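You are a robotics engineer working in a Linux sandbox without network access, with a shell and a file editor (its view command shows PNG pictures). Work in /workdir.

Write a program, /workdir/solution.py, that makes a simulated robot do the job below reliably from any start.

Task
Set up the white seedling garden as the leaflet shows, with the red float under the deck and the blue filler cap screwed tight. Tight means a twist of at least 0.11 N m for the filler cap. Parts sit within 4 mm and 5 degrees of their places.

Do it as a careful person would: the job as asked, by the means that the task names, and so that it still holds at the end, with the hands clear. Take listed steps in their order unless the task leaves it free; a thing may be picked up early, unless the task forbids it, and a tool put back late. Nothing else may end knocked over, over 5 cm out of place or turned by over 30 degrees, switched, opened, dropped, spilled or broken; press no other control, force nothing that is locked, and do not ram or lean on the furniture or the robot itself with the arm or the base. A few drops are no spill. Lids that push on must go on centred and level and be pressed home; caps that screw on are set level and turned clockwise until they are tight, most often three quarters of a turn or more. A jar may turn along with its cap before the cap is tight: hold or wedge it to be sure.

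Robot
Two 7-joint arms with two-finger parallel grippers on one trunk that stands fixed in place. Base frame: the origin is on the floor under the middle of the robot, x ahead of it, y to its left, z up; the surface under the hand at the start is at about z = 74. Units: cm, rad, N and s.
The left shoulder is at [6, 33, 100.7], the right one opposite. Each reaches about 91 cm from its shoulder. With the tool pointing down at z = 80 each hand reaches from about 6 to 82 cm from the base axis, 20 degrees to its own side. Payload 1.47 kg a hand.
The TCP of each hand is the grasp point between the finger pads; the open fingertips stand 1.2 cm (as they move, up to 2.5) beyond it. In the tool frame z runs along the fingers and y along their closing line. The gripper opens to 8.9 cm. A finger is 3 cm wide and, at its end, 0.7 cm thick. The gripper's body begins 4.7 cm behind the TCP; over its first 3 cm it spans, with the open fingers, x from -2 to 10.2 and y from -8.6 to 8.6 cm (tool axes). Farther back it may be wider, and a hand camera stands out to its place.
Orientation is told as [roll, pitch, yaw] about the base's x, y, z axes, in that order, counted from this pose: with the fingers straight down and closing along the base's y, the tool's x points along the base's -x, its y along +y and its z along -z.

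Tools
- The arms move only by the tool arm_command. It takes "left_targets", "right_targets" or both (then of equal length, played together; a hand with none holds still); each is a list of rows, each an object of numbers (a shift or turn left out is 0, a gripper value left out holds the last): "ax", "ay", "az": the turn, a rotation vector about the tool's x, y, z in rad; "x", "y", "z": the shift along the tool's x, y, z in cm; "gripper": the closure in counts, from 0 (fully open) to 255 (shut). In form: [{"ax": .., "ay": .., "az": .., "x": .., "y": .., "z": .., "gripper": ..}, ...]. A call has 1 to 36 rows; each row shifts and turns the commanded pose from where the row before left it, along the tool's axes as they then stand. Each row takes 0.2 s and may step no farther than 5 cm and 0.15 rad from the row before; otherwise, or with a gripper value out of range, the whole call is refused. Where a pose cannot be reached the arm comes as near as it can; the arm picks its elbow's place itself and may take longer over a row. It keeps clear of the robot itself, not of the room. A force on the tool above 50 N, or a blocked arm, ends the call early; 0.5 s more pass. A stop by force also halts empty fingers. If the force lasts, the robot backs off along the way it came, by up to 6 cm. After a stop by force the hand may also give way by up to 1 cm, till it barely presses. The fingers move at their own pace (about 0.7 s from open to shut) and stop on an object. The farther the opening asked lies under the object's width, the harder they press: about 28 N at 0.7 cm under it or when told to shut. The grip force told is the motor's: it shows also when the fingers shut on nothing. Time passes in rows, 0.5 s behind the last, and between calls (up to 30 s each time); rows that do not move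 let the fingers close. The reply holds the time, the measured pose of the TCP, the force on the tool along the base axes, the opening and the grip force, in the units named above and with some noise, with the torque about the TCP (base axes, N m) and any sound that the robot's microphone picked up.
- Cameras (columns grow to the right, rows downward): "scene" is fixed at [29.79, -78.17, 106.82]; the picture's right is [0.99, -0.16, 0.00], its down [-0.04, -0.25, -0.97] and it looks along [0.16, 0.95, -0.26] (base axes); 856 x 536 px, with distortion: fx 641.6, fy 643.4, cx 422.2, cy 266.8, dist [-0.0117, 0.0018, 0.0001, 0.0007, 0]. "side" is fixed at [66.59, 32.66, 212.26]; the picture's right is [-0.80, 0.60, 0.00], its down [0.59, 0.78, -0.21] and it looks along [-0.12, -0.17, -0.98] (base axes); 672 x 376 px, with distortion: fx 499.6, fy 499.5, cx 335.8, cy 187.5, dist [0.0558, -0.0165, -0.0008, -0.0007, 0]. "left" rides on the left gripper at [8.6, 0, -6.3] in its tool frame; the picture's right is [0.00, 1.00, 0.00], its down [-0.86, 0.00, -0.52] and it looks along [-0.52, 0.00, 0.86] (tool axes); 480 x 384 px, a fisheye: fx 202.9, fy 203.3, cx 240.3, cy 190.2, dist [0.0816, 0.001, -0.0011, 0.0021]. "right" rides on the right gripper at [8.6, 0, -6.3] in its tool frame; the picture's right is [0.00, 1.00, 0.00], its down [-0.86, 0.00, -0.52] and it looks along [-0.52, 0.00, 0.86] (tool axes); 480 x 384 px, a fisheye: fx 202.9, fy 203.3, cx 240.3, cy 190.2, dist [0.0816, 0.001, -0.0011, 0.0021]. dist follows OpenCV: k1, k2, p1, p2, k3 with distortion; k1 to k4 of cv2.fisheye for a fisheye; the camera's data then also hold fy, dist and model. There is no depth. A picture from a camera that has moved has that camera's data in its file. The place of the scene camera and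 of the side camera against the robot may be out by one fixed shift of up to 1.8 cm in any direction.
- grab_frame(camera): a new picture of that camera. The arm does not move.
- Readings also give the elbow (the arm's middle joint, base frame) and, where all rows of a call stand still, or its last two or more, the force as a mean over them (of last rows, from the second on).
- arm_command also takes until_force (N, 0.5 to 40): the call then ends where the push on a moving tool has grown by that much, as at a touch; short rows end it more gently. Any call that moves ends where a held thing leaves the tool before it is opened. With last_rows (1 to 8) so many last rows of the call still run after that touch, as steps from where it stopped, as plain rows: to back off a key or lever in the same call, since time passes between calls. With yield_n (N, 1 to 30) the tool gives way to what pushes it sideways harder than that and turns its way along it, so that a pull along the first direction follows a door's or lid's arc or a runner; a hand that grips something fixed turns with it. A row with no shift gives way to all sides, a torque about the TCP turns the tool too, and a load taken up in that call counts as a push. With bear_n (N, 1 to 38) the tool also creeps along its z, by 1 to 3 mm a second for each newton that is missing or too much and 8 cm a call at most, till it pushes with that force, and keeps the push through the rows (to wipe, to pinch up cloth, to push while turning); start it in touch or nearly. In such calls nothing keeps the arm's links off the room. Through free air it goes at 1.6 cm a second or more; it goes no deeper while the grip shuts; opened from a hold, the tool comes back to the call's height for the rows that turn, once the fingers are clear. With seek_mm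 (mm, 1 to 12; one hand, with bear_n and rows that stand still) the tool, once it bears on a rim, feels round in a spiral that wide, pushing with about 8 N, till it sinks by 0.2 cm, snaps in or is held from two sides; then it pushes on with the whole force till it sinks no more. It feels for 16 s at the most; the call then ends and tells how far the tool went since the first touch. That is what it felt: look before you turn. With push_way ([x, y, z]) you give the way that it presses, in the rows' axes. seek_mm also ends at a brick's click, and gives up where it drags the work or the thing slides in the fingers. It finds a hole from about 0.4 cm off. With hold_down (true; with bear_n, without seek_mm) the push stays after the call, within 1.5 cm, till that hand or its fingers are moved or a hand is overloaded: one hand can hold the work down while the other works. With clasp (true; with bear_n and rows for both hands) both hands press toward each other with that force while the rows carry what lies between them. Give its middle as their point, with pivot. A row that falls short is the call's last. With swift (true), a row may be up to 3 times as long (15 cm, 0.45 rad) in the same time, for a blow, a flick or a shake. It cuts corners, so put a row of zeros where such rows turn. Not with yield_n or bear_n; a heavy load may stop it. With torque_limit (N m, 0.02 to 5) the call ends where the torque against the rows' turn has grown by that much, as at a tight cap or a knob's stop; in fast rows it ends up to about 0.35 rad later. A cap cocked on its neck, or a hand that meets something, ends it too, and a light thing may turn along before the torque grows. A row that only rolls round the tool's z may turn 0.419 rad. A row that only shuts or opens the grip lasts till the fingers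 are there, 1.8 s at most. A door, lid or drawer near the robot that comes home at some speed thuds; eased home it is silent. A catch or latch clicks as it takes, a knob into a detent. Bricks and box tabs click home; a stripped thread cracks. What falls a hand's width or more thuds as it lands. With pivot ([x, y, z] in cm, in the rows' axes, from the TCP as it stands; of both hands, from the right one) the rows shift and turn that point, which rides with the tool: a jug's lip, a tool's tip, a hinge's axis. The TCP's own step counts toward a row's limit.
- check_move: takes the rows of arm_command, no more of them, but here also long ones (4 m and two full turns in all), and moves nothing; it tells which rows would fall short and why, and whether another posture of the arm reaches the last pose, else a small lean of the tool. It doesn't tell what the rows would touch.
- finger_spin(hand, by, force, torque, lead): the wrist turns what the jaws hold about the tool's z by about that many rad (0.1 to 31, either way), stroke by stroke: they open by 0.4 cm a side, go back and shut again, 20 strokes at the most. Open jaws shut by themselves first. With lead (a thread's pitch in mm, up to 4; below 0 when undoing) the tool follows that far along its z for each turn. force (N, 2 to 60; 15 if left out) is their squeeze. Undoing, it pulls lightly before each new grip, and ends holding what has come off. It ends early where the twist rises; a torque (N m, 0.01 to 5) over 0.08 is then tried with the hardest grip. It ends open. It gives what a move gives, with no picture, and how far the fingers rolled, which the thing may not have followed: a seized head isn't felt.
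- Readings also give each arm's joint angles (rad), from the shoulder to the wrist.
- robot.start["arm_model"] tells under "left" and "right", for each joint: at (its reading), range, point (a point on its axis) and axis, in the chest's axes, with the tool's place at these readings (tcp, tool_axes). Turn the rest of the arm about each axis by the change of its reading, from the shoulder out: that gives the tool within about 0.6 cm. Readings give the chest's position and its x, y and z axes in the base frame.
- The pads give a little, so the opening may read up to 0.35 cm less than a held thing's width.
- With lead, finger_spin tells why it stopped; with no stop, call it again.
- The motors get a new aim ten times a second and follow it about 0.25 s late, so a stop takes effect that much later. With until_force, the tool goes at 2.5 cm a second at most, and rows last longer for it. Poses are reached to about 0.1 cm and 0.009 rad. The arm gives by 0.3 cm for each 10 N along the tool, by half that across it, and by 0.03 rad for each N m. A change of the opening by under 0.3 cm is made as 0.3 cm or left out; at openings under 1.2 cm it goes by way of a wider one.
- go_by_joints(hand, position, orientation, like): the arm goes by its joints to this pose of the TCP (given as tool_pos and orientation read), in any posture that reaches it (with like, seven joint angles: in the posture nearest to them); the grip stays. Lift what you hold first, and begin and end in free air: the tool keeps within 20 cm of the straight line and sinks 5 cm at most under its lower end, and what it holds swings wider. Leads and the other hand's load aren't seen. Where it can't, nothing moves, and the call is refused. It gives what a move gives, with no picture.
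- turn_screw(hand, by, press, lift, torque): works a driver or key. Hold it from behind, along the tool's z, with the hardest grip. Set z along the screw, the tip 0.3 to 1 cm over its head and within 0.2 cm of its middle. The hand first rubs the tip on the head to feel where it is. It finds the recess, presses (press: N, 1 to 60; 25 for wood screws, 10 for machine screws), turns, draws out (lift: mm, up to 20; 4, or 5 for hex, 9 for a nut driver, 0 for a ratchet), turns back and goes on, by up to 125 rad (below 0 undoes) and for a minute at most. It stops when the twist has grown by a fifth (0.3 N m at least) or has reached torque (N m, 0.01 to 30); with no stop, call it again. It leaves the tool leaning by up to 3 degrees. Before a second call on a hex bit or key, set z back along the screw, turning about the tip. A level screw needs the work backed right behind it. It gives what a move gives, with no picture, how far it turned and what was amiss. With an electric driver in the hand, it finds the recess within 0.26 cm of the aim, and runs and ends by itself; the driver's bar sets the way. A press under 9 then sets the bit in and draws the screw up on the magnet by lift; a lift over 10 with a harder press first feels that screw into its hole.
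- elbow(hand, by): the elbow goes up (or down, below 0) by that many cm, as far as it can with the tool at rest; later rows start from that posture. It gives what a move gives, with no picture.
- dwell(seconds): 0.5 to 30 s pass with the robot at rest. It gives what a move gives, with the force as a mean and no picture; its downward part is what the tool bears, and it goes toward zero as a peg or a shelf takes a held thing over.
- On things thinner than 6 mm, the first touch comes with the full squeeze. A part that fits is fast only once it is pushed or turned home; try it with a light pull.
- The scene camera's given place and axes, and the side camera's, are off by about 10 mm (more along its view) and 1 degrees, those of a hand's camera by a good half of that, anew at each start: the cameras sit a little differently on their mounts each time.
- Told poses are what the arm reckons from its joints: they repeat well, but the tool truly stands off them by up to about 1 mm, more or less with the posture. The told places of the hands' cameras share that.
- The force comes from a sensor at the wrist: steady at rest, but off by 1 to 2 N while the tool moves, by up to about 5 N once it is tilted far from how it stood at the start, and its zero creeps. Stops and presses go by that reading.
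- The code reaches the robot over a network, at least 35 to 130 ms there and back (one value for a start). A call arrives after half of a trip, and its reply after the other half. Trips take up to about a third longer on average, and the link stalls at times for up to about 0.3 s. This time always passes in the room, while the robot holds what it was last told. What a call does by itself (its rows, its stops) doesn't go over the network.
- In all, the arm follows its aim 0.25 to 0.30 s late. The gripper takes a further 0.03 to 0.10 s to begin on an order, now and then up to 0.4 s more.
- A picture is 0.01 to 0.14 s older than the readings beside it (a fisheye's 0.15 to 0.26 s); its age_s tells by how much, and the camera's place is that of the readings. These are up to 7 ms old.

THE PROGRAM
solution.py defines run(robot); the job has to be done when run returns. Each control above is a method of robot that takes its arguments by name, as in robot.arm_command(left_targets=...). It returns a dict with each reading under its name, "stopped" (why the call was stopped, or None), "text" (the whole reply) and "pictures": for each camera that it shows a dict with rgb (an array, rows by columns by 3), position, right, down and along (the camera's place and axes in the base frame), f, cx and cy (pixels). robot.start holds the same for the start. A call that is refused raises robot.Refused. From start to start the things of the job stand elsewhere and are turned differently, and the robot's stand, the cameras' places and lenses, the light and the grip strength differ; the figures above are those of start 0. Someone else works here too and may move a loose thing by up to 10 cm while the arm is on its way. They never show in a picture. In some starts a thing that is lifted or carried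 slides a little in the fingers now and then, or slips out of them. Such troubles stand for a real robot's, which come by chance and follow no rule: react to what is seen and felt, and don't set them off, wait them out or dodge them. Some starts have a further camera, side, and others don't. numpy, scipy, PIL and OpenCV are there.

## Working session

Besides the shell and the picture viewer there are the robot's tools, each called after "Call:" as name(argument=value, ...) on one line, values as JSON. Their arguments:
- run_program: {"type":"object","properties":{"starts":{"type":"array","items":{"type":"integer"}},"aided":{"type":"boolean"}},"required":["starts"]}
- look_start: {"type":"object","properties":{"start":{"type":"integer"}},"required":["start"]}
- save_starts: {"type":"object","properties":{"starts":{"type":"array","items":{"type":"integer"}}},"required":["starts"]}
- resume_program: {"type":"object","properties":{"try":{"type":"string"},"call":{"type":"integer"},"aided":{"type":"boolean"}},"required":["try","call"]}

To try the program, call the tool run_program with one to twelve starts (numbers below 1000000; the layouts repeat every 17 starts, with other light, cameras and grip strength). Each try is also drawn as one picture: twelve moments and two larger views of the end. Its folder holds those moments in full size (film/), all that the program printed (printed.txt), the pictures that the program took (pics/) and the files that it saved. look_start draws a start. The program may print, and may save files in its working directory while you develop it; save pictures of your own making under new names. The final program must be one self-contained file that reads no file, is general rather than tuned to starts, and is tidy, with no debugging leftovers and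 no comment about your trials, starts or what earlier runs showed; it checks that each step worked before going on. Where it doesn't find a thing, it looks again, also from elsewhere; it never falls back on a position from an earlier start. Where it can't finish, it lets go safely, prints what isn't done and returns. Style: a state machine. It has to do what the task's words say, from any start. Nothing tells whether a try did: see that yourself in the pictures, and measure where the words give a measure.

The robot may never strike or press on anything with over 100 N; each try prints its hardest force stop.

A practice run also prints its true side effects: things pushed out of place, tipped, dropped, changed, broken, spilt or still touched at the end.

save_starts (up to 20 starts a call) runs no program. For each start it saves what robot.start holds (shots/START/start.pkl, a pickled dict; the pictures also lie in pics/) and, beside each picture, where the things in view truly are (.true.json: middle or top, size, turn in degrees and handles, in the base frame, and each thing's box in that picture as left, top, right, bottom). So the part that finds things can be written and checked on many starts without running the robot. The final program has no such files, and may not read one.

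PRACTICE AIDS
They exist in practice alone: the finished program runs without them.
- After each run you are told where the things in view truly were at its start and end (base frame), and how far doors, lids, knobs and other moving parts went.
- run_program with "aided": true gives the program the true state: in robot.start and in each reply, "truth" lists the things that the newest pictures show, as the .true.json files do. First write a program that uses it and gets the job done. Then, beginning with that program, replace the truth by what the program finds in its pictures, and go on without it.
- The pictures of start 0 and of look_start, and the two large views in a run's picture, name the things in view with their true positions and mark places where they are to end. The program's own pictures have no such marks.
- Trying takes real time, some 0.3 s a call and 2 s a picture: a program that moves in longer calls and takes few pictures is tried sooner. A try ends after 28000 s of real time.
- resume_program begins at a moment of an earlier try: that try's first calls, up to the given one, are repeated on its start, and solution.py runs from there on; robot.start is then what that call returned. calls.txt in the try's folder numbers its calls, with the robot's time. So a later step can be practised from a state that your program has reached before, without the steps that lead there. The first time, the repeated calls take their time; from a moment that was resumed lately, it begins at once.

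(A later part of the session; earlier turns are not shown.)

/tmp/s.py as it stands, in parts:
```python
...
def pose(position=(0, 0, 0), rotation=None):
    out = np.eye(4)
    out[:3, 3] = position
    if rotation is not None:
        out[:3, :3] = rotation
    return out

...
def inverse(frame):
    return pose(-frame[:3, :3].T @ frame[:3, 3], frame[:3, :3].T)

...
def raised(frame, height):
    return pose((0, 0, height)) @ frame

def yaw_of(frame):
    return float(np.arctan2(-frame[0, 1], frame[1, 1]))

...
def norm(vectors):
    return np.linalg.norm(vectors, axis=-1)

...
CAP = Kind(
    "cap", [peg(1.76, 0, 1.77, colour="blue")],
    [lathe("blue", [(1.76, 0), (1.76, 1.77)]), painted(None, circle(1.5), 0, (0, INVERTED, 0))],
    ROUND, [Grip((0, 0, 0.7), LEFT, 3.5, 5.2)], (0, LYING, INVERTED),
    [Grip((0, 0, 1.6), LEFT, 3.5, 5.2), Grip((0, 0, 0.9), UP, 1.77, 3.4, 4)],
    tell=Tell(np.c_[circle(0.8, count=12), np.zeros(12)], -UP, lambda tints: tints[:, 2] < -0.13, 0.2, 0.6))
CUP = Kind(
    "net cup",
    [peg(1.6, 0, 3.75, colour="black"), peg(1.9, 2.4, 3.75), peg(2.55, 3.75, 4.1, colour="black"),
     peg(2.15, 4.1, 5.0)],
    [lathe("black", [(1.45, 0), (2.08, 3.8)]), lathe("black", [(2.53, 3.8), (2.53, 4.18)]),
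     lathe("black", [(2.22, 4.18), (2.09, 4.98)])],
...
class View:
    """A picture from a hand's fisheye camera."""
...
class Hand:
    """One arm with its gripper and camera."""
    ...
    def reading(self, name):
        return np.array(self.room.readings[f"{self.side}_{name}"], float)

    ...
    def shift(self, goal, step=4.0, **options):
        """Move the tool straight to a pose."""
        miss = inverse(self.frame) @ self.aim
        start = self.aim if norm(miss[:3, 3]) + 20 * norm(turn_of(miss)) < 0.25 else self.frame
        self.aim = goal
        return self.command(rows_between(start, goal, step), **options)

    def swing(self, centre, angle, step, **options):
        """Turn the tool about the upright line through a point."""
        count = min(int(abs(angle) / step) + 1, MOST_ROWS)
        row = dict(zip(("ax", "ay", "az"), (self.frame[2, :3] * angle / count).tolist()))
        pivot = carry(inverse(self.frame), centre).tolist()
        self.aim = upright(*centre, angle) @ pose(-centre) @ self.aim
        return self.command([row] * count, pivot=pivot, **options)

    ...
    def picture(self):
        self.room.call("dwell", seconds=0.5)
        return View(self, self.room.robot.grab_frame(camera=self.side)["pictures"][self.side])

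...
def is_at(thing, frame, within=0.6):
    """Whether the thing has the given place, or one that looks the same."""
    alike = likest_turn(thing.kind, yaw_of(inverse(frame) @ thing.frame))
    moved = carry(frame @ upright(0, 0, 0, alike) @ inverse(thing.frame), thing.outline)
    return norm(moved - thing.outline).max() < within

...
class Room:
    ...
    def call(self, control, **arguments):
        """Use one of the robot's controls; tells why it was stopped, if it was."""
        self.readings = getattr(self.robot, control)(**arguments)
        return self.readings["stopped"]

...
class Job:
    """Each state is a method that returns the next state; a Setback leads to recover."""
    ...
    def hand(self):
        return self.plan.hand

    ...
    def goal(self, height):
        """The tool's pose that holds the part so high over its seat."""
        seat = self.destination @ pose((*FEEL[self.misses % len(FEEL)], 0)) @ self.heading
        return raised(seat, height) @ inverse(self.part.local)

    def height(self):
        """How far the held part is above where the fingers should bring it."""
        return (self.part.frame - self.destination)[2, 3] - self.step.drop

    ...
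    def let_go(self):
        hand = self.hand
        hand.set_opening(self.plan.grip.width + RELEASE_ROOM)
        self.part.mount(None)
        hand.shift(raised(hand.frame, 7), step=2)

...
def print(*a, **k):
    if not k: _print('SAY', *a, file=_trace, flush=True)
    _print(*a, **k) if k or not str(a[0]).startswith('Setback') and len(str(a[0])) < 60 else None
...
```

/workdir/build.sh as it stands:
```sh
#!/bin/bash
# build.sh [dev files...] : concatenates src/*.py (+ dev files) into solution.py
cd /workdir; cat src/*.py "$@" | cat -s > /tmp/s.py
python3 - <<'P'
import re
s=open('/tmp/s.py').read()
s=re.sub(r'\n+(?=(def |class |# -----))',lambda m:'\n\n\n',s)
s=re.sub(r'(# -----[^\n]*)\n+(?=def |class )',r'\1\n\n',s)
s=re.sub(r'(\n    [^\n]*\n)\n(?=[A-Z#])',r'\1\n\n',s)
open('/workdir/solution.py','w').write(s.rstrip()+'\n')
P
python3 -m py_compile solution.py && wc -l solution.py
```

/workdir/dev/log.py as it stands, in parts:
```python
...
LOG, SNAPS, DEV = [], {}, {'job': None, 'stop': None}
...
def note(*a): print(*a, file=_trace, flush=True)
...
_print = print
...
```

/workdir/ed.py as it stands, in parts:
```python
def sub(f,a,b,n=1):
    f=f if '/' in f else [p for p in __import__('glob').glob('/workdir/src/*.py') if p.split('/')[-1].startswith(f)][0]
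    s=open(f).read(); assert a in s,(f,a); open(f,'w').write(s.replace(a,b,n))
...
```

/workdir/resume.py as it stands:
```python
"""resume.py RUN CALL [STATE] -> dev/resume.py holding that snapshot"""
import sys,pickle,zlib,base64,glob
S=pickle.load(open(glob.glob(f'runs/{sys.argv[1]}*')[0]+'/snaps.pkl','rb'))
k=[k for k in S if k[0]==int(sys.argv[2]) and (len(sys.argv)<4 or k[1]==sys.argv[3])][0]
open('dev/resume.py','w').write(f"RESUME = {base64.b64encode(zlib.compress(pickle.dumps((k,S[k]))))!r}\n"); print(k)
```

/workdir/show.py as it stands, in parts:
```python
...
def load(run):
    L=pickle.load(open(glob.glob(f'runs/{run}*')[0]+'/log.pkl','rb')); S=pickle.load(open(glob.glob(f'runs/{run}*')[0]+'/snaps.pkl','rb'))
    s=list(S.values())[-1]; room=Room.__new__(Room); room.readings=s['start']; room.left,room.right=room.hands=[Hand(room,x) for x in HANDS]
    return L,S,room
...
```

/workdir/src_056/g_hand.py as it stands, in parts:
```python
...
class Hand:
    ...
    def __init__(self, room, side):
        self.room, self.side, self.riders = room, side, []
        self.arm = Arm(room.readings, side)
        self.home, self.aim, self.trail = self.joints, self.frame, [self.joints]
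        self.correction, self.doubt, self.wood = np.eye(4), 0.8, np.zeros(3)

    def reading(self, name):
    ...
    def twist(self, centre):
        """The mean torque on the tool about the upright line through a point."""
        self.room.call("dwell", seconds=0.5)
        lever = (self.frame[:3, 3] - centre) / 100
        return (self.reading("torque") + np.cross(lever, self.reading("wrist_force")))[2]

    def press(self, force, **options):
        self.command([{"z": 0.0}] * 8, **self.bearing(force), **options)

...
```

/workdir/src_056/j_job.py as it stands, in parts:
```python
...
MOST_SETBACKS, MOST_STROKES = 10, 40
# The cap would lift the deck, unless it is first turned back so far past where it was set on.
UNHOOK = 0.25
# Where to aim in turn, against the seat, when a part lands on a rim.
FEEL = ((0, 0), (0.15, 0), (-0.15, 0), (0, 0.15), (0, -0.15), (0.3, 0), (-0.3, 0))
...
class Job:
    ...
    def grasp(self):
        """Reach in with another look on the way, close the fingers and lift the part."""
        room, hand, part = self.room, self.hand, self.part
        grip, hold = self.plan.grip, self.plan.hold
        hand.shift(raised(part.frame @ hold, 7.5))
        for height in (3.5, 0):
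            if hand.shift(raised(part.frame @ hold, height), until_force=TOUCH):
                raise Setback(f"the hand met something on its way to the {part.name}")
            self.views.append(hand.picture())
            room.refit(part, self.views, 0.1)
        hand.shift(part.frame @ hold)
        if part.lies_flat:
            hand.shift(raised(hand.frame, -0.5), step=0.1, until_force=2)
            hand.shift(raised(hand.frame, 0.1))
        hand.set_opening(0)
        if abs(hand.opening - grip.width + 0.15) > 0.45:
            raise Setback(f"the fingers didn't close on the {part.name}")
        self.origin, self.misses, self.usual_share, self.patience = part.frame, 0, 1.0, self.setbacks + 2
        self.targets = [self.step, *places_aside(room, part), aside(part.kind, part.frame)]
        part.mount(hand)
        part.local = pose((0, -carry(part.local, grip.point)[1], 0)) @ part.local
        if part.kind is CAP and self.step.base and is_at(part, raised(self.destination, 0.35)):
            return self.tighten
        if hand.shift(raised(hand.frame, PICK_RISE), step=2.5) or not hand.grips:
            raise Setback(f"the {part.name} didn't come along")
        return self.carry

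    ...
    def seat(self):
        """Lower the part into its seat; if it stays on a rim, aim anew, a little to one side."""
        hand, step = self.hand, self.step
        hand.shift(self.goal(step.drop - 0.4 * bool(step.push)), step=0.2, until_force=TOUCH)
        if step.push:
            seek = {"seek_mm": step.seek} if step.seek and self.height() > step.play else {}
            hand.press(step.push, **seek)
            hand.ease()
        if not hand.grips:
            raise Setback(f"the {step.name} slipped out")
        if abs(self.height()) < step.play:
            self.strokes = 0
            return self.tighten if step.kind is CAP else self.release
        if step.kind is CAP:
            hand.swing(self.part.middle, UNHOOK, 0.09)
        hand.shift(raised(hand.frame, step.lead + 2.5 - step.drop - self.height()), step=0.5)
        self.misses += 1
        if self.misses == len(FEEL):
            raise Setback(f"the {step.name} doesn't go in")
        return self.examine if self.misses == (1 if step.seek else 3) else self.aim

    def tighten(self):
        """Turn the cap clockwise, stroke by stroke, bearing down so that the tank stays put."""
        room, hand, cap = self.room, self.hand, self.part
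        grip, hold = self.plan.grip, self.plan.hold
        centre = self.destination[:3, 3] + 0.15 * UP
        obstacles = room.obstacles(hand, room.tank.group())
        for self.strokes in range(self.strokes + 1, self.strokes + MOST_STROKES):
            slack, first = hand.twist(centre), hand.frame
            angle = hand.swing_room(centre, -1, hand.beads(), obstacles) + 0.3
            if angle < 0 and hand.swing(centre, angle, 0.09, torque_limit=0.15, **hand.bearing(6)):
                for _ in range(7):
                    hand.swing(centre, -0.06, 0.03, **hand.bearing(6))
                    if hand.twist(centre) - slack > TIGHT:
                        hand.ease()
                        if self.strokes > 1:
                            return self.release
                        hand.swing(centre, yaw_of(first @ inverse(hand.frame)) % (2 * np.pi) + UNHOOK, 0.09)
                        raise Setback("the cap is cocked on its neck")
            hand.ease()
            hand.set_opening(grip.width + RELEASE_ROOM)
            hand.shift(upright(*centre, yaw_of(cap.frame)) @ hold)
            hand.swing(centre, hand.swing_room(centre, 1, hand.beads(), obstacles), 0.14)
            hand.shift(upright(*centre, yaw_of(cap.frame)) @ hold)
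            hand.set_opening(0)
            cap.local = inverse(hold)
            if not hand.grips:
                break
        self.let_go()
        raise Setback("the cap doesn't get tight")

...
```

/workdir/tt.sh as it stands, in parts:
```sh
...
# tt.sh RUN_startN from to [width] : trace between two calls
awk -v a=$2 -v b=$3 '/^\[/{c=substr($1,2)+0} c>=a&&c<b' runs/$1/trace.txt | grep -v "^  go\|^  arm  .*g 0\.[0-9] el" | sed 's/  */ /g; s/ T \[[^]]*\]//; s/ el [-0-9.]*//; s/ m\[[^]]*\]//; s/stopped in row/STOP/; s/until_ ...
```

Call:
resume_program(try="057_start314", call=154)

```text
start 314: the program ran to its end; ended at 349 s after 54 calls; force stops 0; side effects: none; picture: runs/061_start314/film.png
truly, at the start (base frame, cm): garden tank middle [64.6, -6.9, 77.5], turned -91.0 degrees; level float middle [46.4, -31.0, 78.1], turned 65.0 degrees; garden deck middle [42.3, -5.5, 75.1], turned -90.0 degrees; net cup middle [46.4, 18.4, 76.5], turned 6.0 degrees; seedling plug middle [45.0, 25.1, 76.6], turned 8.0 degrees; clear dome middle [42.7, 36.8, 76.3], turned -149.0 degrees; kale marker middle [57.0, -34.5, 77.5], turned -89.0 degrees; net cup middle [62.3, 21.4, 76.5], turned -140.0 degrees; seedling plug middle [39.1, 26.4, 76.6], turned -36.0 degrees; clear dome middle [78.4, 28.5, 76.3], turned 18.0 degrees; basil marker middle [62.0, -34.4, 77.5], turned -89.0 degrees; net cup middle [51.6, 42.5, 76.5], turned -88.0 degrees; seedling plug middle [58.0, 34.0, 76.6], turned 71.0 degrees; clear dome middle [84.3, 37.8, 76.3], turned -96.0 degrees; chard marker middle [52.0, -34.6, 77.5], turned -89.0 degrees; lamp post middle [68.5, -31.6, 83.5], turned -89.0 degrees
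truly, at the end (base frame, cm): garden tank middle [64.6, -6.9, 77.5], turned -91.0 degrees; level float middle [66.0, 5.2, 78.7], turned 49.0 degrees; garden deck middle [64.7, -7.0, 81.1], turned -91.0 degrees; net cup middle [46.4, 18.4, 76.5], turned 6.0 degrees; seedling plug middle [45.0, 25.1, 76.6], turned 8.0 degrees; clear dome middle [42.7, 36.8, 76.3], turned -149.0 degrees; kale marker middle [57.0, -34.5, 77.5], turned -89.0 degrees; net cup middle [62.3, 21.4, 76.5], turned -140.0 degrees; seedling plug middle [39.1, 26.4, 76.6], turned -36.0 degrees; clear dome middle [78.4, 28.5, 76.3], turned 18.0 degrees; basil marker middle [62.0, -34.4, 77.5], turned -89.0 degrees; net cup middle [51.6, 42.5, 76.5], turned -88.0 degrees; seedling plug middle [58.0, 34.0, 76.6], turned 71.0 degrees; clear dome middle [84.3, 37.8, 76.3], turned -96.0 degrees; chard marker middle [52.0, -34.6, 77.5], turned -89.0 degrees; lamp post middle [68.5, -31.6, 83.5], turned -89.0 degrees
```

```bash
cd /workdir && grep -v "^  go" runs/061_start314/trace.txt | sed 's/  */ /g; s/ el [-0-9.]*//; s/ m\[[^]]*\]//' | cut -c1-170 | head -80; ls runs | grep 029
```

```text
[153] TIGHTEN t=235 off [ 0.01 0.04 0.69 0.12 0.13 -135.25]
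 arm {'torque_limit': 0.15,'bear_n': 6} [65.61,-19.17,84.0] F [-1.7,1.6,5.8] T [-0.05,0.12,0.04] w 3.47 g 27.8 4.4s 
 arm [65.61,-19.28,83.97] F [0.2,1.9,1.8] T [-0.05,0.04,0.01] w 3.47 g 27.3 0.9s 
 arm [65.57,-19.39,83.87] F [0.1,0.3,-0.5] T [-0.04,0.02,0.01] w 4.32 g 0.0 1.0s 
 arm [65.48,-19.38,83.9] F [0.3,0.3,-0.6] T [-0.04,0.04,0.01] w 4.32 g 0.1 0.9s 
 arm [65.67,-19.08,83.84] F [0.1,-0.1,-0.9] T [0.01,0.01,0.01] w 4.32 g 0.1 5.1s 
 arm [65.63,-19.2,84.0] F [0.1,0.0,-0.4] T [0.0,0.01,0.01] w 4.32 g 0.2 0.8s 
 arm [65.57,-19.25,83.96] F [-0.1,0.1,-0.5] T [-0.02,0.04,0.01] w 3.52 g 28.2 1.3s 
 arm {'torque_limit': 0.15,'bear_n': 6} [65.71,-19.1,83.82] F [1.4,0.6,5.7] T [-0.09,0.16,0.03] w 3.52 g 28.0 6.9s 
 arm [65.66,-19.09,83.82] F [0.5,1.2,3.0] T [0.05,-0.07,0.01] w 3.52 g 28.1 0.8s 
 arm [65.55,-19.2,83.65] F [0.0,0.3,-0.7] T [-0.03,0.0,0.01] w 4.35 g 0.1 1.1s 
 arm [65.43,-19.38,83.76] F [0.1,0.6,-0.7] T [-0.08,0.02,0.01] w 4.35 g 0.1 0.8s 
 arm [65.77,-19.05,83.75] F [0.2,0.4,-0.6] T [-0.06,0.03,0.01] w 4.35 g 0.1 5.3s 
 arm [65.58,-19.24,83.9] F [0.0,0.3,-0.6] T [-0.05,0.0,0.01] w 4.35 g 0.1 0.8s 
 arm [65.58,-19.22,83.92] F [-0.1,0.8,-0.4] T [-0.05,-0.01,0.02] w 3.55 g 27.8 1.1s 
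 arm {'torque_limit': 0.15,'bear_n': 6} [65.7,-19.14,83.79] F [-1.2,0.8,6.0] T [-0.1,0.22,0.03] w 3.55 g 28.2 6.9s 
 arm [65.65,-19.16,83.8] F [1.5,1.9,2.3] T [-0.1,0.1,0.02] w 3.55 g 27.5 0.9s 
 arm [65.51,-19.26,83.59] F [0.1,0.4,-0.6] T [-0.05,0.02,0.0] w 4.35 g 0.0 1.0s 
 arm [65.64,-19.27,83.95] F [0.1,0.1,-0.7] T [-0.02,0.02,0.01] w 4.35 g 0.0 0.9s 
 arm [65.51,-19.16,83.95] F [-0.3,0.4,-0.8] T [-0.04,-0.04,0.01] w 4.35 g 0.0 5.1s 
 arm [65.52,-19.27,83.92] F [-0.1,0.5,-0.5] T [-0.07,-0.01,0.01] w 4.35 g 0.1 0.8s 
 arm [65.53,-19.28,83.94] F [0.6,0.4,-0.1] T [-0.05,0.03,0.01] w 3.52 g 27.5 1.6s 
 arm {'torque_limit': 0.15,'bear_n': 6} [65.69,-19.02,83.83] F [-0.3,1.0,5.8] T [-0.1,0.2,0.03] w 3.52 g 27.9 6.9s 
 arm [65.6,-19.1,83.83] F [0.7,0.9,1.3] T [-0.04,0.04,-0.02] w 3.52 g 27.4 0.9s 
 arm [65.56,-19.22,83.73] F [-0.1,0.2,-0.4] T [-0.02,-0.01,0.0] w 4.32 g 0.0 1.0s 
 arm [65.57,-19.32,83.85] F [0.0,0.4,-0.5] T [-0.05,0.0,0.01] w 4.32 g 0.1 0.9s 
 arm [65.53,-19.1,83.81] F [-0.1,0.1,-0.6] T [-0.01,-0.02,0.01] w 4.32 g 0.0 5.1s 
 arm [65.62,-19.32,83.95] F [-0.2,0.1,-0.6] T [-0.02,-0.04,0.01] w 4.32 g 0.1 0.8s 
 arm [65.58,-19.32,83.94] F [0.1,0.6,-0.3] T [-0.02,0.04,0.0] w 3.52 g 27.6 1.6s 
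 arm {'torque_limit': 0.15,'bear_n': 6} [65.63,-19.09,83.81] F [-0.7,0.0,-0.1] T [-0.04,-0.01,-0.15] w 3.52 g 27.4 7.2s stopped in row 31d): the torque grew by the amount
 arm {'bear_n': 6} [65.65,-19.07,83.81] F [-5.7,-1.0,8.8] T [-0.09,0.13,0.18] w 3.52 g 27.7 1.2s 
 dwell [-5.5, -1.0, 8.6] [-0.09, 0.14, 0.18]
 arm {'bear_n': 6} [65.66,-19.07,83.81] F [-4.0,-0.6,5.7] T [-0.03,0.06,0.2] w 3.52 g 27.3 1.2s 
 dwell [-4.1, -0.6, 5.7] [-0.04, 0.03, 0.19]
 arm {'bear_n': 6} [65.67,-19.06,83.8] F [-4.7,-1.0,7.4] T [-0.07,0.1,0.2] w 3.52 g 27.5 1.3s 
 dwell [-4.6, -1.1, 7.4] [-0.06, 0.11, 0.19]
 arm {'bear_n': 6} [65.68,-19.08,83.8] F [-3.5,-1.2,6.1] T [-0.08,0.13,0.5] w 3.55 g 27.6 1.2s 
 dwell [-3.5, -1.2, 6.0] [-0.08, 0.12, 0.48]
 arm [65.64,-19.07,83.8] F [-1.6,-0.4,0.1] T [-0.02,-0.03,0.5] w 3.55 g 27.8 0.9s 
[196] RELEASE t=332 off [ -0.15 0.09 0.02 0.54 0.65 -169.93]
 arm [65.64,-19.07,83.81] F [-0.2,0.1,-0.4] T [-0.02,-0.03,0.0] w 4.35 g 0.1 1.0s 
 arm [65.6,-19.09,90.74] F [-0.2,0.5,-0.1] T [-0.08,-0.02,0.01] w 4.35 g 0.1 1.5s 
[198] CHECK t=335
 pic 0
 fit tank 0.76 284 d [ 0. 0.05 0. 0. 0. -0.06]
 arm [60.09,-1.29,94.12] F [0.7,1.1,-0.4] T [-0.18,0.09,-0.04] w 7.95 g 0.0 1.2s 
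 pic 1
 pic 2
 fit tank 0.78 999 d [0.02 0.03 0. 0. 0. 0.03]
 fit cap 0.92 136 d [ 0.02 0.01 0.06 -0.12 0.1 0. ]
 fit cap 0.93 137 d [ 0.03 0.01 0.07 -0.86 0.45 -0. ]
[207] CHOOSE t=349
cpu 2.92138709
029_start87
```

```bash
cd /workdir && python3 - <<'E'
import pickle, glob, numpy as np
d, deck = [], []
for f in sorted(glob.glob('runs/055_*/log.pkl')):
    L = pickle.load(open(f, 'rb'))
    rows = []
    for side, r, pic, st in L:
        held = [n for n, b, _ in st['things'] if b == side]
        rows.append((side, tuple(held), r[side + '_wrist_force'][2], np.array(r[side + '_tool_pos']), np.array(r[side + '_orientation'])))
    for a, b in zip(rows, rows[1:]):
        if a[0] == b[0] and np.linalg.norm(a[3] - b[3]) < 5 and np.abs(a[4] - b[4]).max() < 0.1 and a[1] == b[1]: d.append(b[2] - a[2])
        if a[0] == b[0] and not a[1] and b[1] == ('deck',): deck.append(b[2] - a[2])
d = np.array(d); print(len(d), 'same load: std', d.std().round(2), 'extremes', np.sort(d)[:5], np.sort(d)[-5:]); print('deck taken up:', np.round(deck, 1))
E
cat ed.py; sed -n 1,12p src/g_hand.py
```

```text
439 same load: std 0.24 extremes [-1.  -0.9 -0.8 -0.8 -0.8] [0.5 0.6 0.7 0.7 0.8]
deck taken up: [-1.4 -1.3 -1.6 -1.5 -1.6 -1.5 -1.4 -1.5 -1.6 -1.7 -1.3 -1.6 -1.3]
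def sub(f,a,b,n=1):
    f=f if '/' in f else [p for p in __import__('glob').glob('/workdir/src/*.py') if p.split('/')[-1].startswith(f)][0]
    s=open(f).read(); assert a in s,(f,a); open(f,'w').write(s.replace(a,b,n))
def between(f,a,b,new):
    f=f if '/' in f else [p for p in __import__('glob').glob('/workdir/src/*.py') if p.split('/')[-1].startswith(f)][0]
    s=open(f).read(); i=s.index(a); j=s.index(b,i+1) if b else len(s); open(f,'w').write(s[:i]+new+s[j:])

# ---------------------------------------------------------------- moving a hand

CAMERA_SPOT, CAMERA_LEAN = np.array([8.65, 0.0, -6.3]), 0.544
CAMERA_SIGHT = turn((0, -CAMERA_LEAN, 0)) @ UP
GRIP_COUNTS = ((0.0, 0.6, 1.2, 2.6, 4.68, 6.81, 8.89), (255, 240, 220, 180, 120, 60, 0))
MOST_ROWS, GIVE, LOOKING_OPENING = 36, 0.06, 8.0
SLANT_CHOICES, SLANT_COSTS = np.array([0, -0.25, 0.2, -0.5]), (0, 0.2, 0.4, 3)
JOINT_REACH = np.array([1, 1, 1, 1, 0.5, 0.5, 0.2])
# Things of no known kind stand no higher than this.
CLUTTER = TABLE + 7.2
```

```bash
cd /workdir && python3 - <<'E'
from ed import *
sub('g', """        self.correction, self.doubt, self.wood = np.eye(4), 0.8, np.zeros(3)
""", """        self.correction, self.doubt, self.wood, self.tare = np.eye(4), 0.8, np.zeros(3), 0.0
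""")
sub('g', """    def press(self, force, **options):
""", """    def is_hooked(self):
        \"\"\"Try a light pull: whether more weight comes along than at the last picture.\"\"\"
        start = self.frame
        self.shift(raised(start, 0.7), step=0.35)
        self.room.call("dwell", seconds=1.5)
        hooked = self.reading("wrist_force")[2] < self.tare - 0.7
        if hooked:
            self.shift(start, step=0.35)
        return hooked

    def press(self, force, **options):
""")
sub('g', """        self.room.call("dwell", seconds=0.5)
        return View(""", """        self.room.call("dwell", seconds=0.5)
        self.tare = self.reading("wrist_force")[2]
        return View(""")
sub('j', """# The cap would lift the deck, unless it is first turned back so far past where it was set on.
UNHOOK = 0.25
""", """# To come off its thread, the cap is turned back so far past where it was set on.
UNHOOK = 0.25
""")
sub('j', """        if part.kind is CAP and self.step.base and is_at(part, raised(self.destination, 0.35)):
            return self.tighten
""", """        if part.kind is CAP and self.step.base and is_at(part, self.destination, 2) and hand.is_hooked():
            return self.tighten
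""")
sub('j', """        \"\"\"Lower the part into its seat; if it stays on a rim, aim anew, a little to one side.\"\"\"
""", """        \"\"\"Lower the part into its seat; if it stays on a rim, aim anew, a little to one side.

        A cap that would lift the deck is on its thread, however it has slid in the fingers.
        \"\"\"
""")
sub('j', """        if abs(self.height()) < step.play:
            self.strokes = 0
            return self.tighten if step.kind is CAP else self.release
        if step.kind is CAP:
            hand.swing(self.part.middle, UNHOOK, 0.09)
""", """        if abs(self.height()) < step.play or step.kind is CAP and hand.is_hooked():
            self.strokes = 0
            return self.tighten if step.kind is CAP else self.release
""")
sub('j', """                        hand.swing(centre, yaw_of(first @ inverse(hand.frame)) % (2 * np.pi) + UNHOOK, 0.09)
""", """                        hand.swing(centre, yaw_of(first @ inverse(hand.frame)) % (2 * np.pi) + UNHOOK, 0.09)
                        if hand.is_hooked():
                            self.let_go()
""")
E
diff -r src_056 src; python3 - <<'E'
import pickle
print([k for k in pickle.load(open('/workdir/runs/058_start314/snaps.pkl','rb')) if 120<k[0]<160])
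E
grep -n "wrist_force\|dwell" kin.py
```

```text
diff -r src_056/g_hand.py src/g_hand.py
30c30
<         self.correction, self.doubt, self.wood = np.eye(4), 0.8, np.zeros(3)
---
>         self.correction, self.doubt, self.wood, self.tare = np.eye(4), 0.8, np.zeros(3), 0.0
254a255,264
>     def is_hooked(self):
>         """Try a light pull: whether more weight comes along than at the last picture."""
>         start = self.frame
>         self.shift(raised(start, 0.7), step=0.35)
>         self.room.call("dwell", seconds=1.5)
>         hooked = self.reading("wrist_force")[2] < self.tare - 0.7
>         if hooked:
>             self.shift(start, step=0.35)
>         return hooked
> 
267a278
>         self.tare = self.reading("wrist_force")[2]
diff -r src_056/j_job.py src/j_job.py
7c7
< # The cap would lift the deck, unless it is first turned back so far past where it was set on.
---
> # To come off its thread, the cap is turned back so far past where it was set on.
174c174
<         if part.kind is CAP and self.step.base and is_at(part, raised(self.destination, 0.35)):
---
>         if part.kind is CAP and self.step.base and is_at(part, self.destination, 2) and hand.is_hooked():
238c238,241
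<         """Lower the part into its seat; if it stays on a rim, aim anew, a little to one side."""
---
>         """Lower the part into its seat; if it stays on a rim, aim anew, a little to one side.
> 
>         A cap that would lift the deck is on its thread, however it has slid in the fingers.
>         """
247c250
<         if abs(self.height()) < step.play:
---
>         if abs(self.height()) < step.play or step.kind is CAP and hand.is_hooked():
250,251d252
<         if step.kind is CAP:
<             hand.swing(self.part.middle, UNHOOK, 0.09)
274a276,277
>                         if hand.is_hooked():
>                             self.let_go()
[(126, 'choose'), (126, 'approach'), (130, 'grasp'), (140, 'carry'), (144, 'aim'), (150, 'seat'), (153, 'tighten')]
15:    def dwell(s,seconds): s.r=dict(s.r,stopped=None); return s.r
```

```bash
cd /workdir && python3 resume.py 058_start314 150 seat && cat > dev/x.py <<'E'
DEV['stop'] = lambda job, name: name == 'approach' and job.step.kind is CUP
_restore = restore
def restore(robot, s):
    job = _restore(robot, s); job.room.call('dwell', seconds=0.5); h = job.hand; h.aim, h.tare = h.frame, -0.4
    job.part.frame = raised(job.part.frame, -0.15)
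    return job
_hooked = Hand.is_hooked
def is_hooked(self):
    r = _hooked(self); note('HOOKED', r, 'tare', self.tare); _print('HOOKED', r); return r
Hand.is_hooked = is_hooked
E
./build.sh dev/log.py dev/resume.py dev/x.py
```

```text
(150, 'seat')
2380 solution.py
```

Call:
resume_program(try="057_start314", call=154)

```text
start 314: the program ran to its end; ended at 354 s after 57 calls; force stops 0; side effects: none; picture: runs/062_start314/film.png
truly, at the start (base frame, cm): garden tank middle [64.6, -6.9, 77.5], turned -91.0 degrees; level float middle [46.4, -31.0, 78.1], turned 65.0 degrees; garden deck middle [42.3, -5.5, 75.1], turned -90.0 degrees; net cup middle [46.4, 18.4, 76.5], turned 6.0 degrees; seedling plug middle [45.0, 25.1, 76.6], turned 8.0 degrees; clear dome middle [42.7, 36.8, 76.3], turned -149.0 degrees; kale marker middle [57.0, -34.5, 77.5], turned -89.0 degrees; net cup middle [62.3, 21.4, 76.5], turned -140.0 degrees; seedling plug middle [39.1, 26.4, 76.6], turned -36.0 degrees; clear dome middle [78.4, 28.5, 76.3], turned 18.0 degrees; basil marker middle [62.0, -34.4, 77.5], turned -89.0 degrees; net cup middle [51.6, 42.5, 76.5], turned -88.0 degrees; seedling plug middle [58.0, 34.0, 76.6], turned 71.0 degrees; clear dome middle [84.3, 37.8, 76.3], turned -96.0 degrees; chard marker middle [52.0, -34.6, 77.5], turned -89.0 degrees; lamp post middle [68.5, -31.6, 83.5], turned -89.0 degrees
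truly, at the end (base frame, cm): garden tank middle [64.6, -6.9, 77.5], turned -91.0 degrees; level float middle [66.0, 5.2, 78.7], turned 49.0 degrees; garden deck middle [64.7, -7.0, 81.1], turned -91.0 degrees; net cup middle [46.4, 18.4, 76.5], turned 6.0 degrees; seedling plug middle [45.0, 25.1, 76.6], turned 8.0 degrees; clear dome middle [42.7, 36.8, 76.3], turned -149.0 degrees; kale marker middle [57.0, -34.5, 77.5], turned -89.0 degrees; net cup middle [62.3, 21.4, 76.5], turned -140.0 degrees; seedling plug middle [39.1, 26.4, 76.6], turned -36.0 degrees; clear dome middle [78.4, 28.5, 76.3], turned 18.0 degrees; basil marker middle [62.0, -34.4, 77.5], turned -89.0 degrees; net cup middle [51.6, 42.5, 76.5], turned -88.0 degrees; seedling plug middle [58.0, 34.0, 76.6], turned 71.0 degrees; clear dome middle [84.3, 37.8, 76.3], turned -96.0 degrees; chard marker middle [52.0, -34.6, 77.5], turned -89.0 degrees; lamp post middle [68.5, -31.6, 83.5], turned -89.0 degrees
HOOKED True
```

```bash
cd /workdir && cat > dev/x.py <<'E'
DEV['stop'] = lambda job, name: name == 'approach' and job.step.kind is CUP
_restore = restore
def restore(robot, s):
    job = _restore(robot, s); h = job.hand; h.tare = -0.4
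    job.part.frame = pose((1.2, 0, 0)) @ job.part.frame
    h.shift(job.goal(2.3))
    return job
_hooked = Hand.is_hooked
def is_hooked(self):
    r = _hooked(self); note('HOOKED', r, 'tare', self.tare); _print('HOOKED', r); return r
Hand.is_hooked = is_hooked
_examine = Job.examine
def examine(job):
    job.part.local = job.held
    return _examine(job)
Job.examine = examine
E
./build.sh dev/log.py dev/resume.py dev/x.py
```

```text
2388 solution.py
```

Call:
resume_program(try="058_start314", call=150)

```text
start 314: the program ran to its end; ended at 381 s after 78 calls; force stops 0; side effects: none; picture: runs/063_start314/film.png
truly, at the start (base frame, cm): garden tank middle [64.6, -6.9, 77.5], turned -91.0 degrees; level float middle [46.4, -31.0, 78.1], turned 65.0 degrees; garden deck middle [42.3, -5.5, 75.1], turned -90.0 degrees; net cup middle [46.4, 18.4, 76.5], turned 6.0 degrees; seedling plug middle [45.0, 25.1, 76.6], turned 8.0 degrees; clear dome middle [42.7, 36.8, 76.3], turned -149.0 degrees; kale marker middle [57.0, -34.5, 77.5], turned -89.0 degrees; net cup middle [62.3, 21.4, 76.5], turned -140.0 degrees; seedling plug middle [39.1, 26.4, 76.6], turned -36.0 degrees; clear dome middle [78.4, 28.5, 76.3], turned 18.0 degrees; basil marker middle [62.0, -34.4, 77.5], turned -89.0 degrees; net cup middle [51.6, 42.5, 76.5], turned -88.0 degrees; seedling plug middle [58.0, 34.0, 76.6], turned 71.0 degrees; clear dome middle [84.3, 37.8, 76.3], turned -96.0 degrees; chard marker middle [52.0, -34.6, 77.5], turned -89.0 degrees; lamp post middle [68.5, -31.6, 83.5], turned -89.0 degrees
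truly, at the end (base frame, cm): garden tank middle [64.6, -6.9, 77.5], turned -91.0 degrees; level float middle [65.9, 5.2, 78.7], turned 49.0 degrees; garden deck middle [64.7, -6.9, 81.1], turned -91.0 degrees; net cup middle [46.4, 18.4, 76.5], turned 6.0 degrees; seedling plug middle [45.0, 25.1, 76.6], turned 8.0 degrees; clear dome middle [42.7, 36.8, 76.3], turned -149.0 degrees; kale marker middle [57.0, -34.5, 77.5], turned -89.0 degrees; net cup middle [62.3, 21.4, 76.5], turned -140.0 degrees; seedling plug middle [39.1, 26.4, 76.6], turned -36.0 degrees; clear dome middle [78.4, 28.5, 76.3], turned 18.0 degrees; basil marker middle [62.0, -34.4, 77.5], turned -89.0 degrees; net cup middle [51.6, 42.5, 76.5], turned -88.0 degrees; seedling plug middle [58.0, 34.0, 76.6], turned 71.0 degrees; clear dome middle [84.3, 37.8, 76.3], turned -96.0 degrees; chard marker middle [52.0, -34.6, 77.5], turned -89.0 degrees; lamp post middle [68.5, -31.6, 83.5], turned -89.0 degrees
HOOKED False
```

```bash
cd /workdir && cat > dev/x.py <<'E'
DEV['stop'] = lambda job, name: name == 'approach' and job.step.kind is CUP
_restore = restore
def restore(robot, s):
    job = _restore(robot, s); h = job.hand; h.tare = -0.4
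    job.part.frame = raised(job.part.frame, 0.6)
    return job
_hooked = Hand.is_hooked
def is_hooked(self):
    r = _hooked(self); note('HOOKED', r, 'tare', self.tare); _print('HOOKED', r); return r
Hand.is_hooked = is_hooked
_tighten = Job.tighten
def tighten(job):
    global MOST_STROKES
    MOST_STROKES = 3 if job.strokes == 0 else 40
    return _tighten(job)
Job.tighten = tighten
E
./build.sh dev/log.py dev/resume.py dev/x.py
```

```text
2388 solution.py
```

Call:
resume_program(try="058_start314", call=150)

```text
start 314: the program ran to its end; ended at 536 s after 131 calls; force stops 0; side effects: none; picture: runs/064_start314/film.png
truly, at the start (base frame, cm): garden tank middle [64.6, -6.9, 77.5], turned -91.0 degrees; level float middle [46.4, -31.0, 78.1], turned 65.0 degrees; garden deck middle [42.3, -5.5, 75.1], turned -90.0 degrees; net cup middle [46.4, 18.4, 76.5], turned 6.0 degrees; seedling plug middle [45.0, 25.1, 76.6], turned 8.0 degrees; clear dome middle [42.7, 36.8, 76.3], turned -149.0 degrees; kale marker middle [57.0, -34.5, 77.5], turned -89.0 degrees; net cup middle [62.3, 21.4, 76.5], turned -140.0 degrees; seedling plug middle [39.1, 26.4, 76.6], turned -36.0 degrees; clear dome middle [78.4, 28.5, 76.3], turned 18.0 degrees; basil marker middle [62.0, -34.4, 77.5], turned -89.0 degrees; net cup middle [51.6, 42.5, 76.5], turned -88.0 degrees; seedling plug middle [58.0, 34.0, 76.6], turned 71.0 degrees; clear dome middle [84.3, 37.8, 76.3], turned -96.0 degrees; chard marker middle [52.0, -34.6, 77.5], turned -89.0 degrees; lamp post middle [68.5, -31.6, 83.5], turned -89.0 degrees
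truly, at the end (base frame, cm): garden tank middle [65.5, -2.2, 77.5], turned -89.0 degrees; level float middle [66.5, 10.1, 78.7], turned 49.0 degrees; garden deck middle [65.4, -2.2, 81.1], turned -89.0 degrees; net cup middle [46.4, 18.4, 76.5], turned 6.0 degrees; seedling plug middle [45.0, 25.1, 76.6], turned 8.0 degrees; clear dome middle [42.7, 36.8, 76.3], turned -149.0 degrees; kale marker middle [57.0, -34.5, 77.5], turned -89.0 degrees; net cup middle [62.3, 21.4, 76.5], turned -140.0 degrees; seedling plug middle [39.1, 26.4, 76.6], turned -36.0 degrees; clear dome middle [78.4, 28.5, 76.3], turned 18.0 degrees; basil marker middle [62.0, -34.4, 77.5], turned -89.0 degrees; net cup middle [51.6, 42.5, 76.5], turned -88.0 degrees; seedling plug middle [58.0, 34.0, 76.6], turned 71.0 degrees; clear dome middle [84.3, 37.8, 76.3], turned -96.0 degrees; chard marker middle [52.0, -34.6, 77.5], turned -89.0 degrees; lamp post middle [68.5, -31.6, 83.5], turned -89.0 degrees
HOOKED True
The cap is nowhere to be seen.
```

```bash
cd /workdir && for r in 062 063 064; do echo == $r; grep "^\[\|HOOK\|SAY\|dwell\|seek\|DOUBT\|fit cap\|best cap\|leant" runs/${r}_start314/trace.txt | sed 's/  */ /g; s/ el [-0-9.]*//; s/ m\[[^]]*\]//' | cut -c1-140; done
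```

```text
== 062
[151] SEAT t=245
HOOKED True tare -0.4
[157] TIGHTEN t=253 off [ -0. -0.03 0.27 -0. 0.24 -135.02]
 dwell [-4.2, -0.6, 7.8] [-0.09, 0.12, 0.19]
 dwell [-2.7, 0.9, 6.1] [-0.05, 0.09, 0.2]
[196] RELEASE t=337 off [ -0.07 0.11 0.12 0.55 0.25 -162.82]
[198] CHECK t=339
 fit cap 0.91 134 d [ 0.03 0.03 0.04 -0.12 0.21 -0. ]
 fit cap 0.92 135 d [ 0.03 0.04 0.05 -0.93 1.05 -0. ]
[207] CHOOSE t=354
== 063
[151] SEAT t=230
 arm {'bear_n': 7,'seek_mm': 4} [64.65,-19.14,85.25] F [-1.8,-1.3,6.6] T [-0.04,0.03,0.01] w 3.52 g 28.0 17.3s 
HOOKED False tare -0.4
[157] EXAMINE t=255
 fit cap 0.83 88 d [ 0.02 0.08 -0.06 -0.04 0.05 0. ]
[166] CARRY t=265
[167] AIM t=266
 fit cap 0.87 28 d [-0.01 0.02 0.04 -0.01 0.04 0. ]
 fit cap 0.90 54 d [-0.03 0.02 0.03 -0.01 0.02 0. ]
[173] SEAT t=271
[176] TIGHTEN t=277 off [ 0.1 0.04 0.69 0.05 0.1 -134.8 ]
 dwell [-5.5, -1.3, 8.6] [-0.04, 0.15, 0.2]
 dwell [-3.7, -1.3, 6.1] [-0.03, 0.09, 0.2]
 dwell [-3.6, -1.3, 6.1] [-0.06, 0.11, 0.52]
[217] RELEASE t=364 off [ -0.13 0.12 0.01 0.76 0.08 -168.39]
[219] CHECK t=366
 fit cap 0.93 136 d [ 0.02 0.01 0.04 -0.27 0.01 0. ]
 fit cap 0.92 136 d [ 0.02 0.01 0.06 -1.74 0.08 0. ]
[228] CHOOSE t=381
== 064
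[150] SEAT t=229
 arm {'bear_n': 7,'seek_mm': 4} [65.73,-20.08,84.31] F [2.8,5.2,5.0] T [-0.06,0.14,-0.01] w 3.52 g 27.6 17.4s 
HOOKED True tare -0.4
[156] TIGHTEN t=255 off [ 1.12 -0.04 1.2 0. 0.24 -136.51]
SAY Setback: the cap doesn't get tight
[165] RECOVER t=270
[165] CHOOSE t=270
[165] SEARCH t=270
 best cap 0.12 14 d [-0.2 0.61 0.12 1.74 -1.59 0. ] lean 0.04
 best cap 0.53 174 d [ 0.43 0.74 1.35 110.96 -26.63 -26.99] lean 1.02
 best cap 0.48 138 d [ 0.08 0.07 -0.03 38.25 1.91 -114.05] lean 1.57
 best cap 0.70 18 d [ -6.76 -6.54 -14.88 1.02 20.22 6.87] lean 2.79
 best cap 0.24 29 d [ -6.97 4.04 -14.06 63.95 -97.84 53.09] lean 1.57
 best cap 0.13 33 d [ 12.2 -35.9 6.59 0.65 -1.3 -55.18] lean 0.02
 best cap 0.83 26 d [-0.43 0.27 0.44 0.71 2.62 0. ] lean 0.05
 best cap 0.61 136 d [ 0.8 -0.56 0.44 -124.1 0.48 129.9 ] lean 1.57
 best cap 0.33 94 d [-0.24 -0.04 0.19 -1.22 4.18 0. ] lean 1.64
 best cap 0.34 83 d [ 0.24 0.37 -0.17 0.49 4.15 -6.3 ] lean 1.57
 best cap 0.23 16 d [ -3.96 -17.42 0.27 28.97 -79.41 -34.05] lean 0.12
 best cap 0.15 29 d [ -4.67 17.45 20.15 107.41 -36.15 -98.97] lean 0.08
 best cap 0.22 31 d [-16.4 29.97 6.68 1.81 3.08 -55.16] lean 0.06
 best cap 0.00 0 d [ 0. 0. 0. 0. -0. -0.] lean 1.57
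 best cap 0.00 0 d [ 0. 0. -0.88 89.92 -3.88 -0. ] lean 0.00
 best cap 0.35 60 d [ -4.93 -25.65 -2.76 69.14 -70.32 -42.81] lean 0.29
 best cap 0.62 18 d [ 0.41 -0.03 -0.23 -0.75 1.34 0. ] lean 3.11
 best cap 0.44 69 d [ 0.53 0.04 0.65 127.67 -2.38 124.72] lean 1.57
 best cap 0.34 31 d [ -5.66 -26.64 4.65 -72.53 -62.44 77.13] lean 0.06
SAY The cap is nowhere to be seen.
[280] FINISH t=528
SAY Not done: filler cap, net cup at the float's end, net cup in the middle, net cup at the cap's end, plug at the float's end, plug in the 
```

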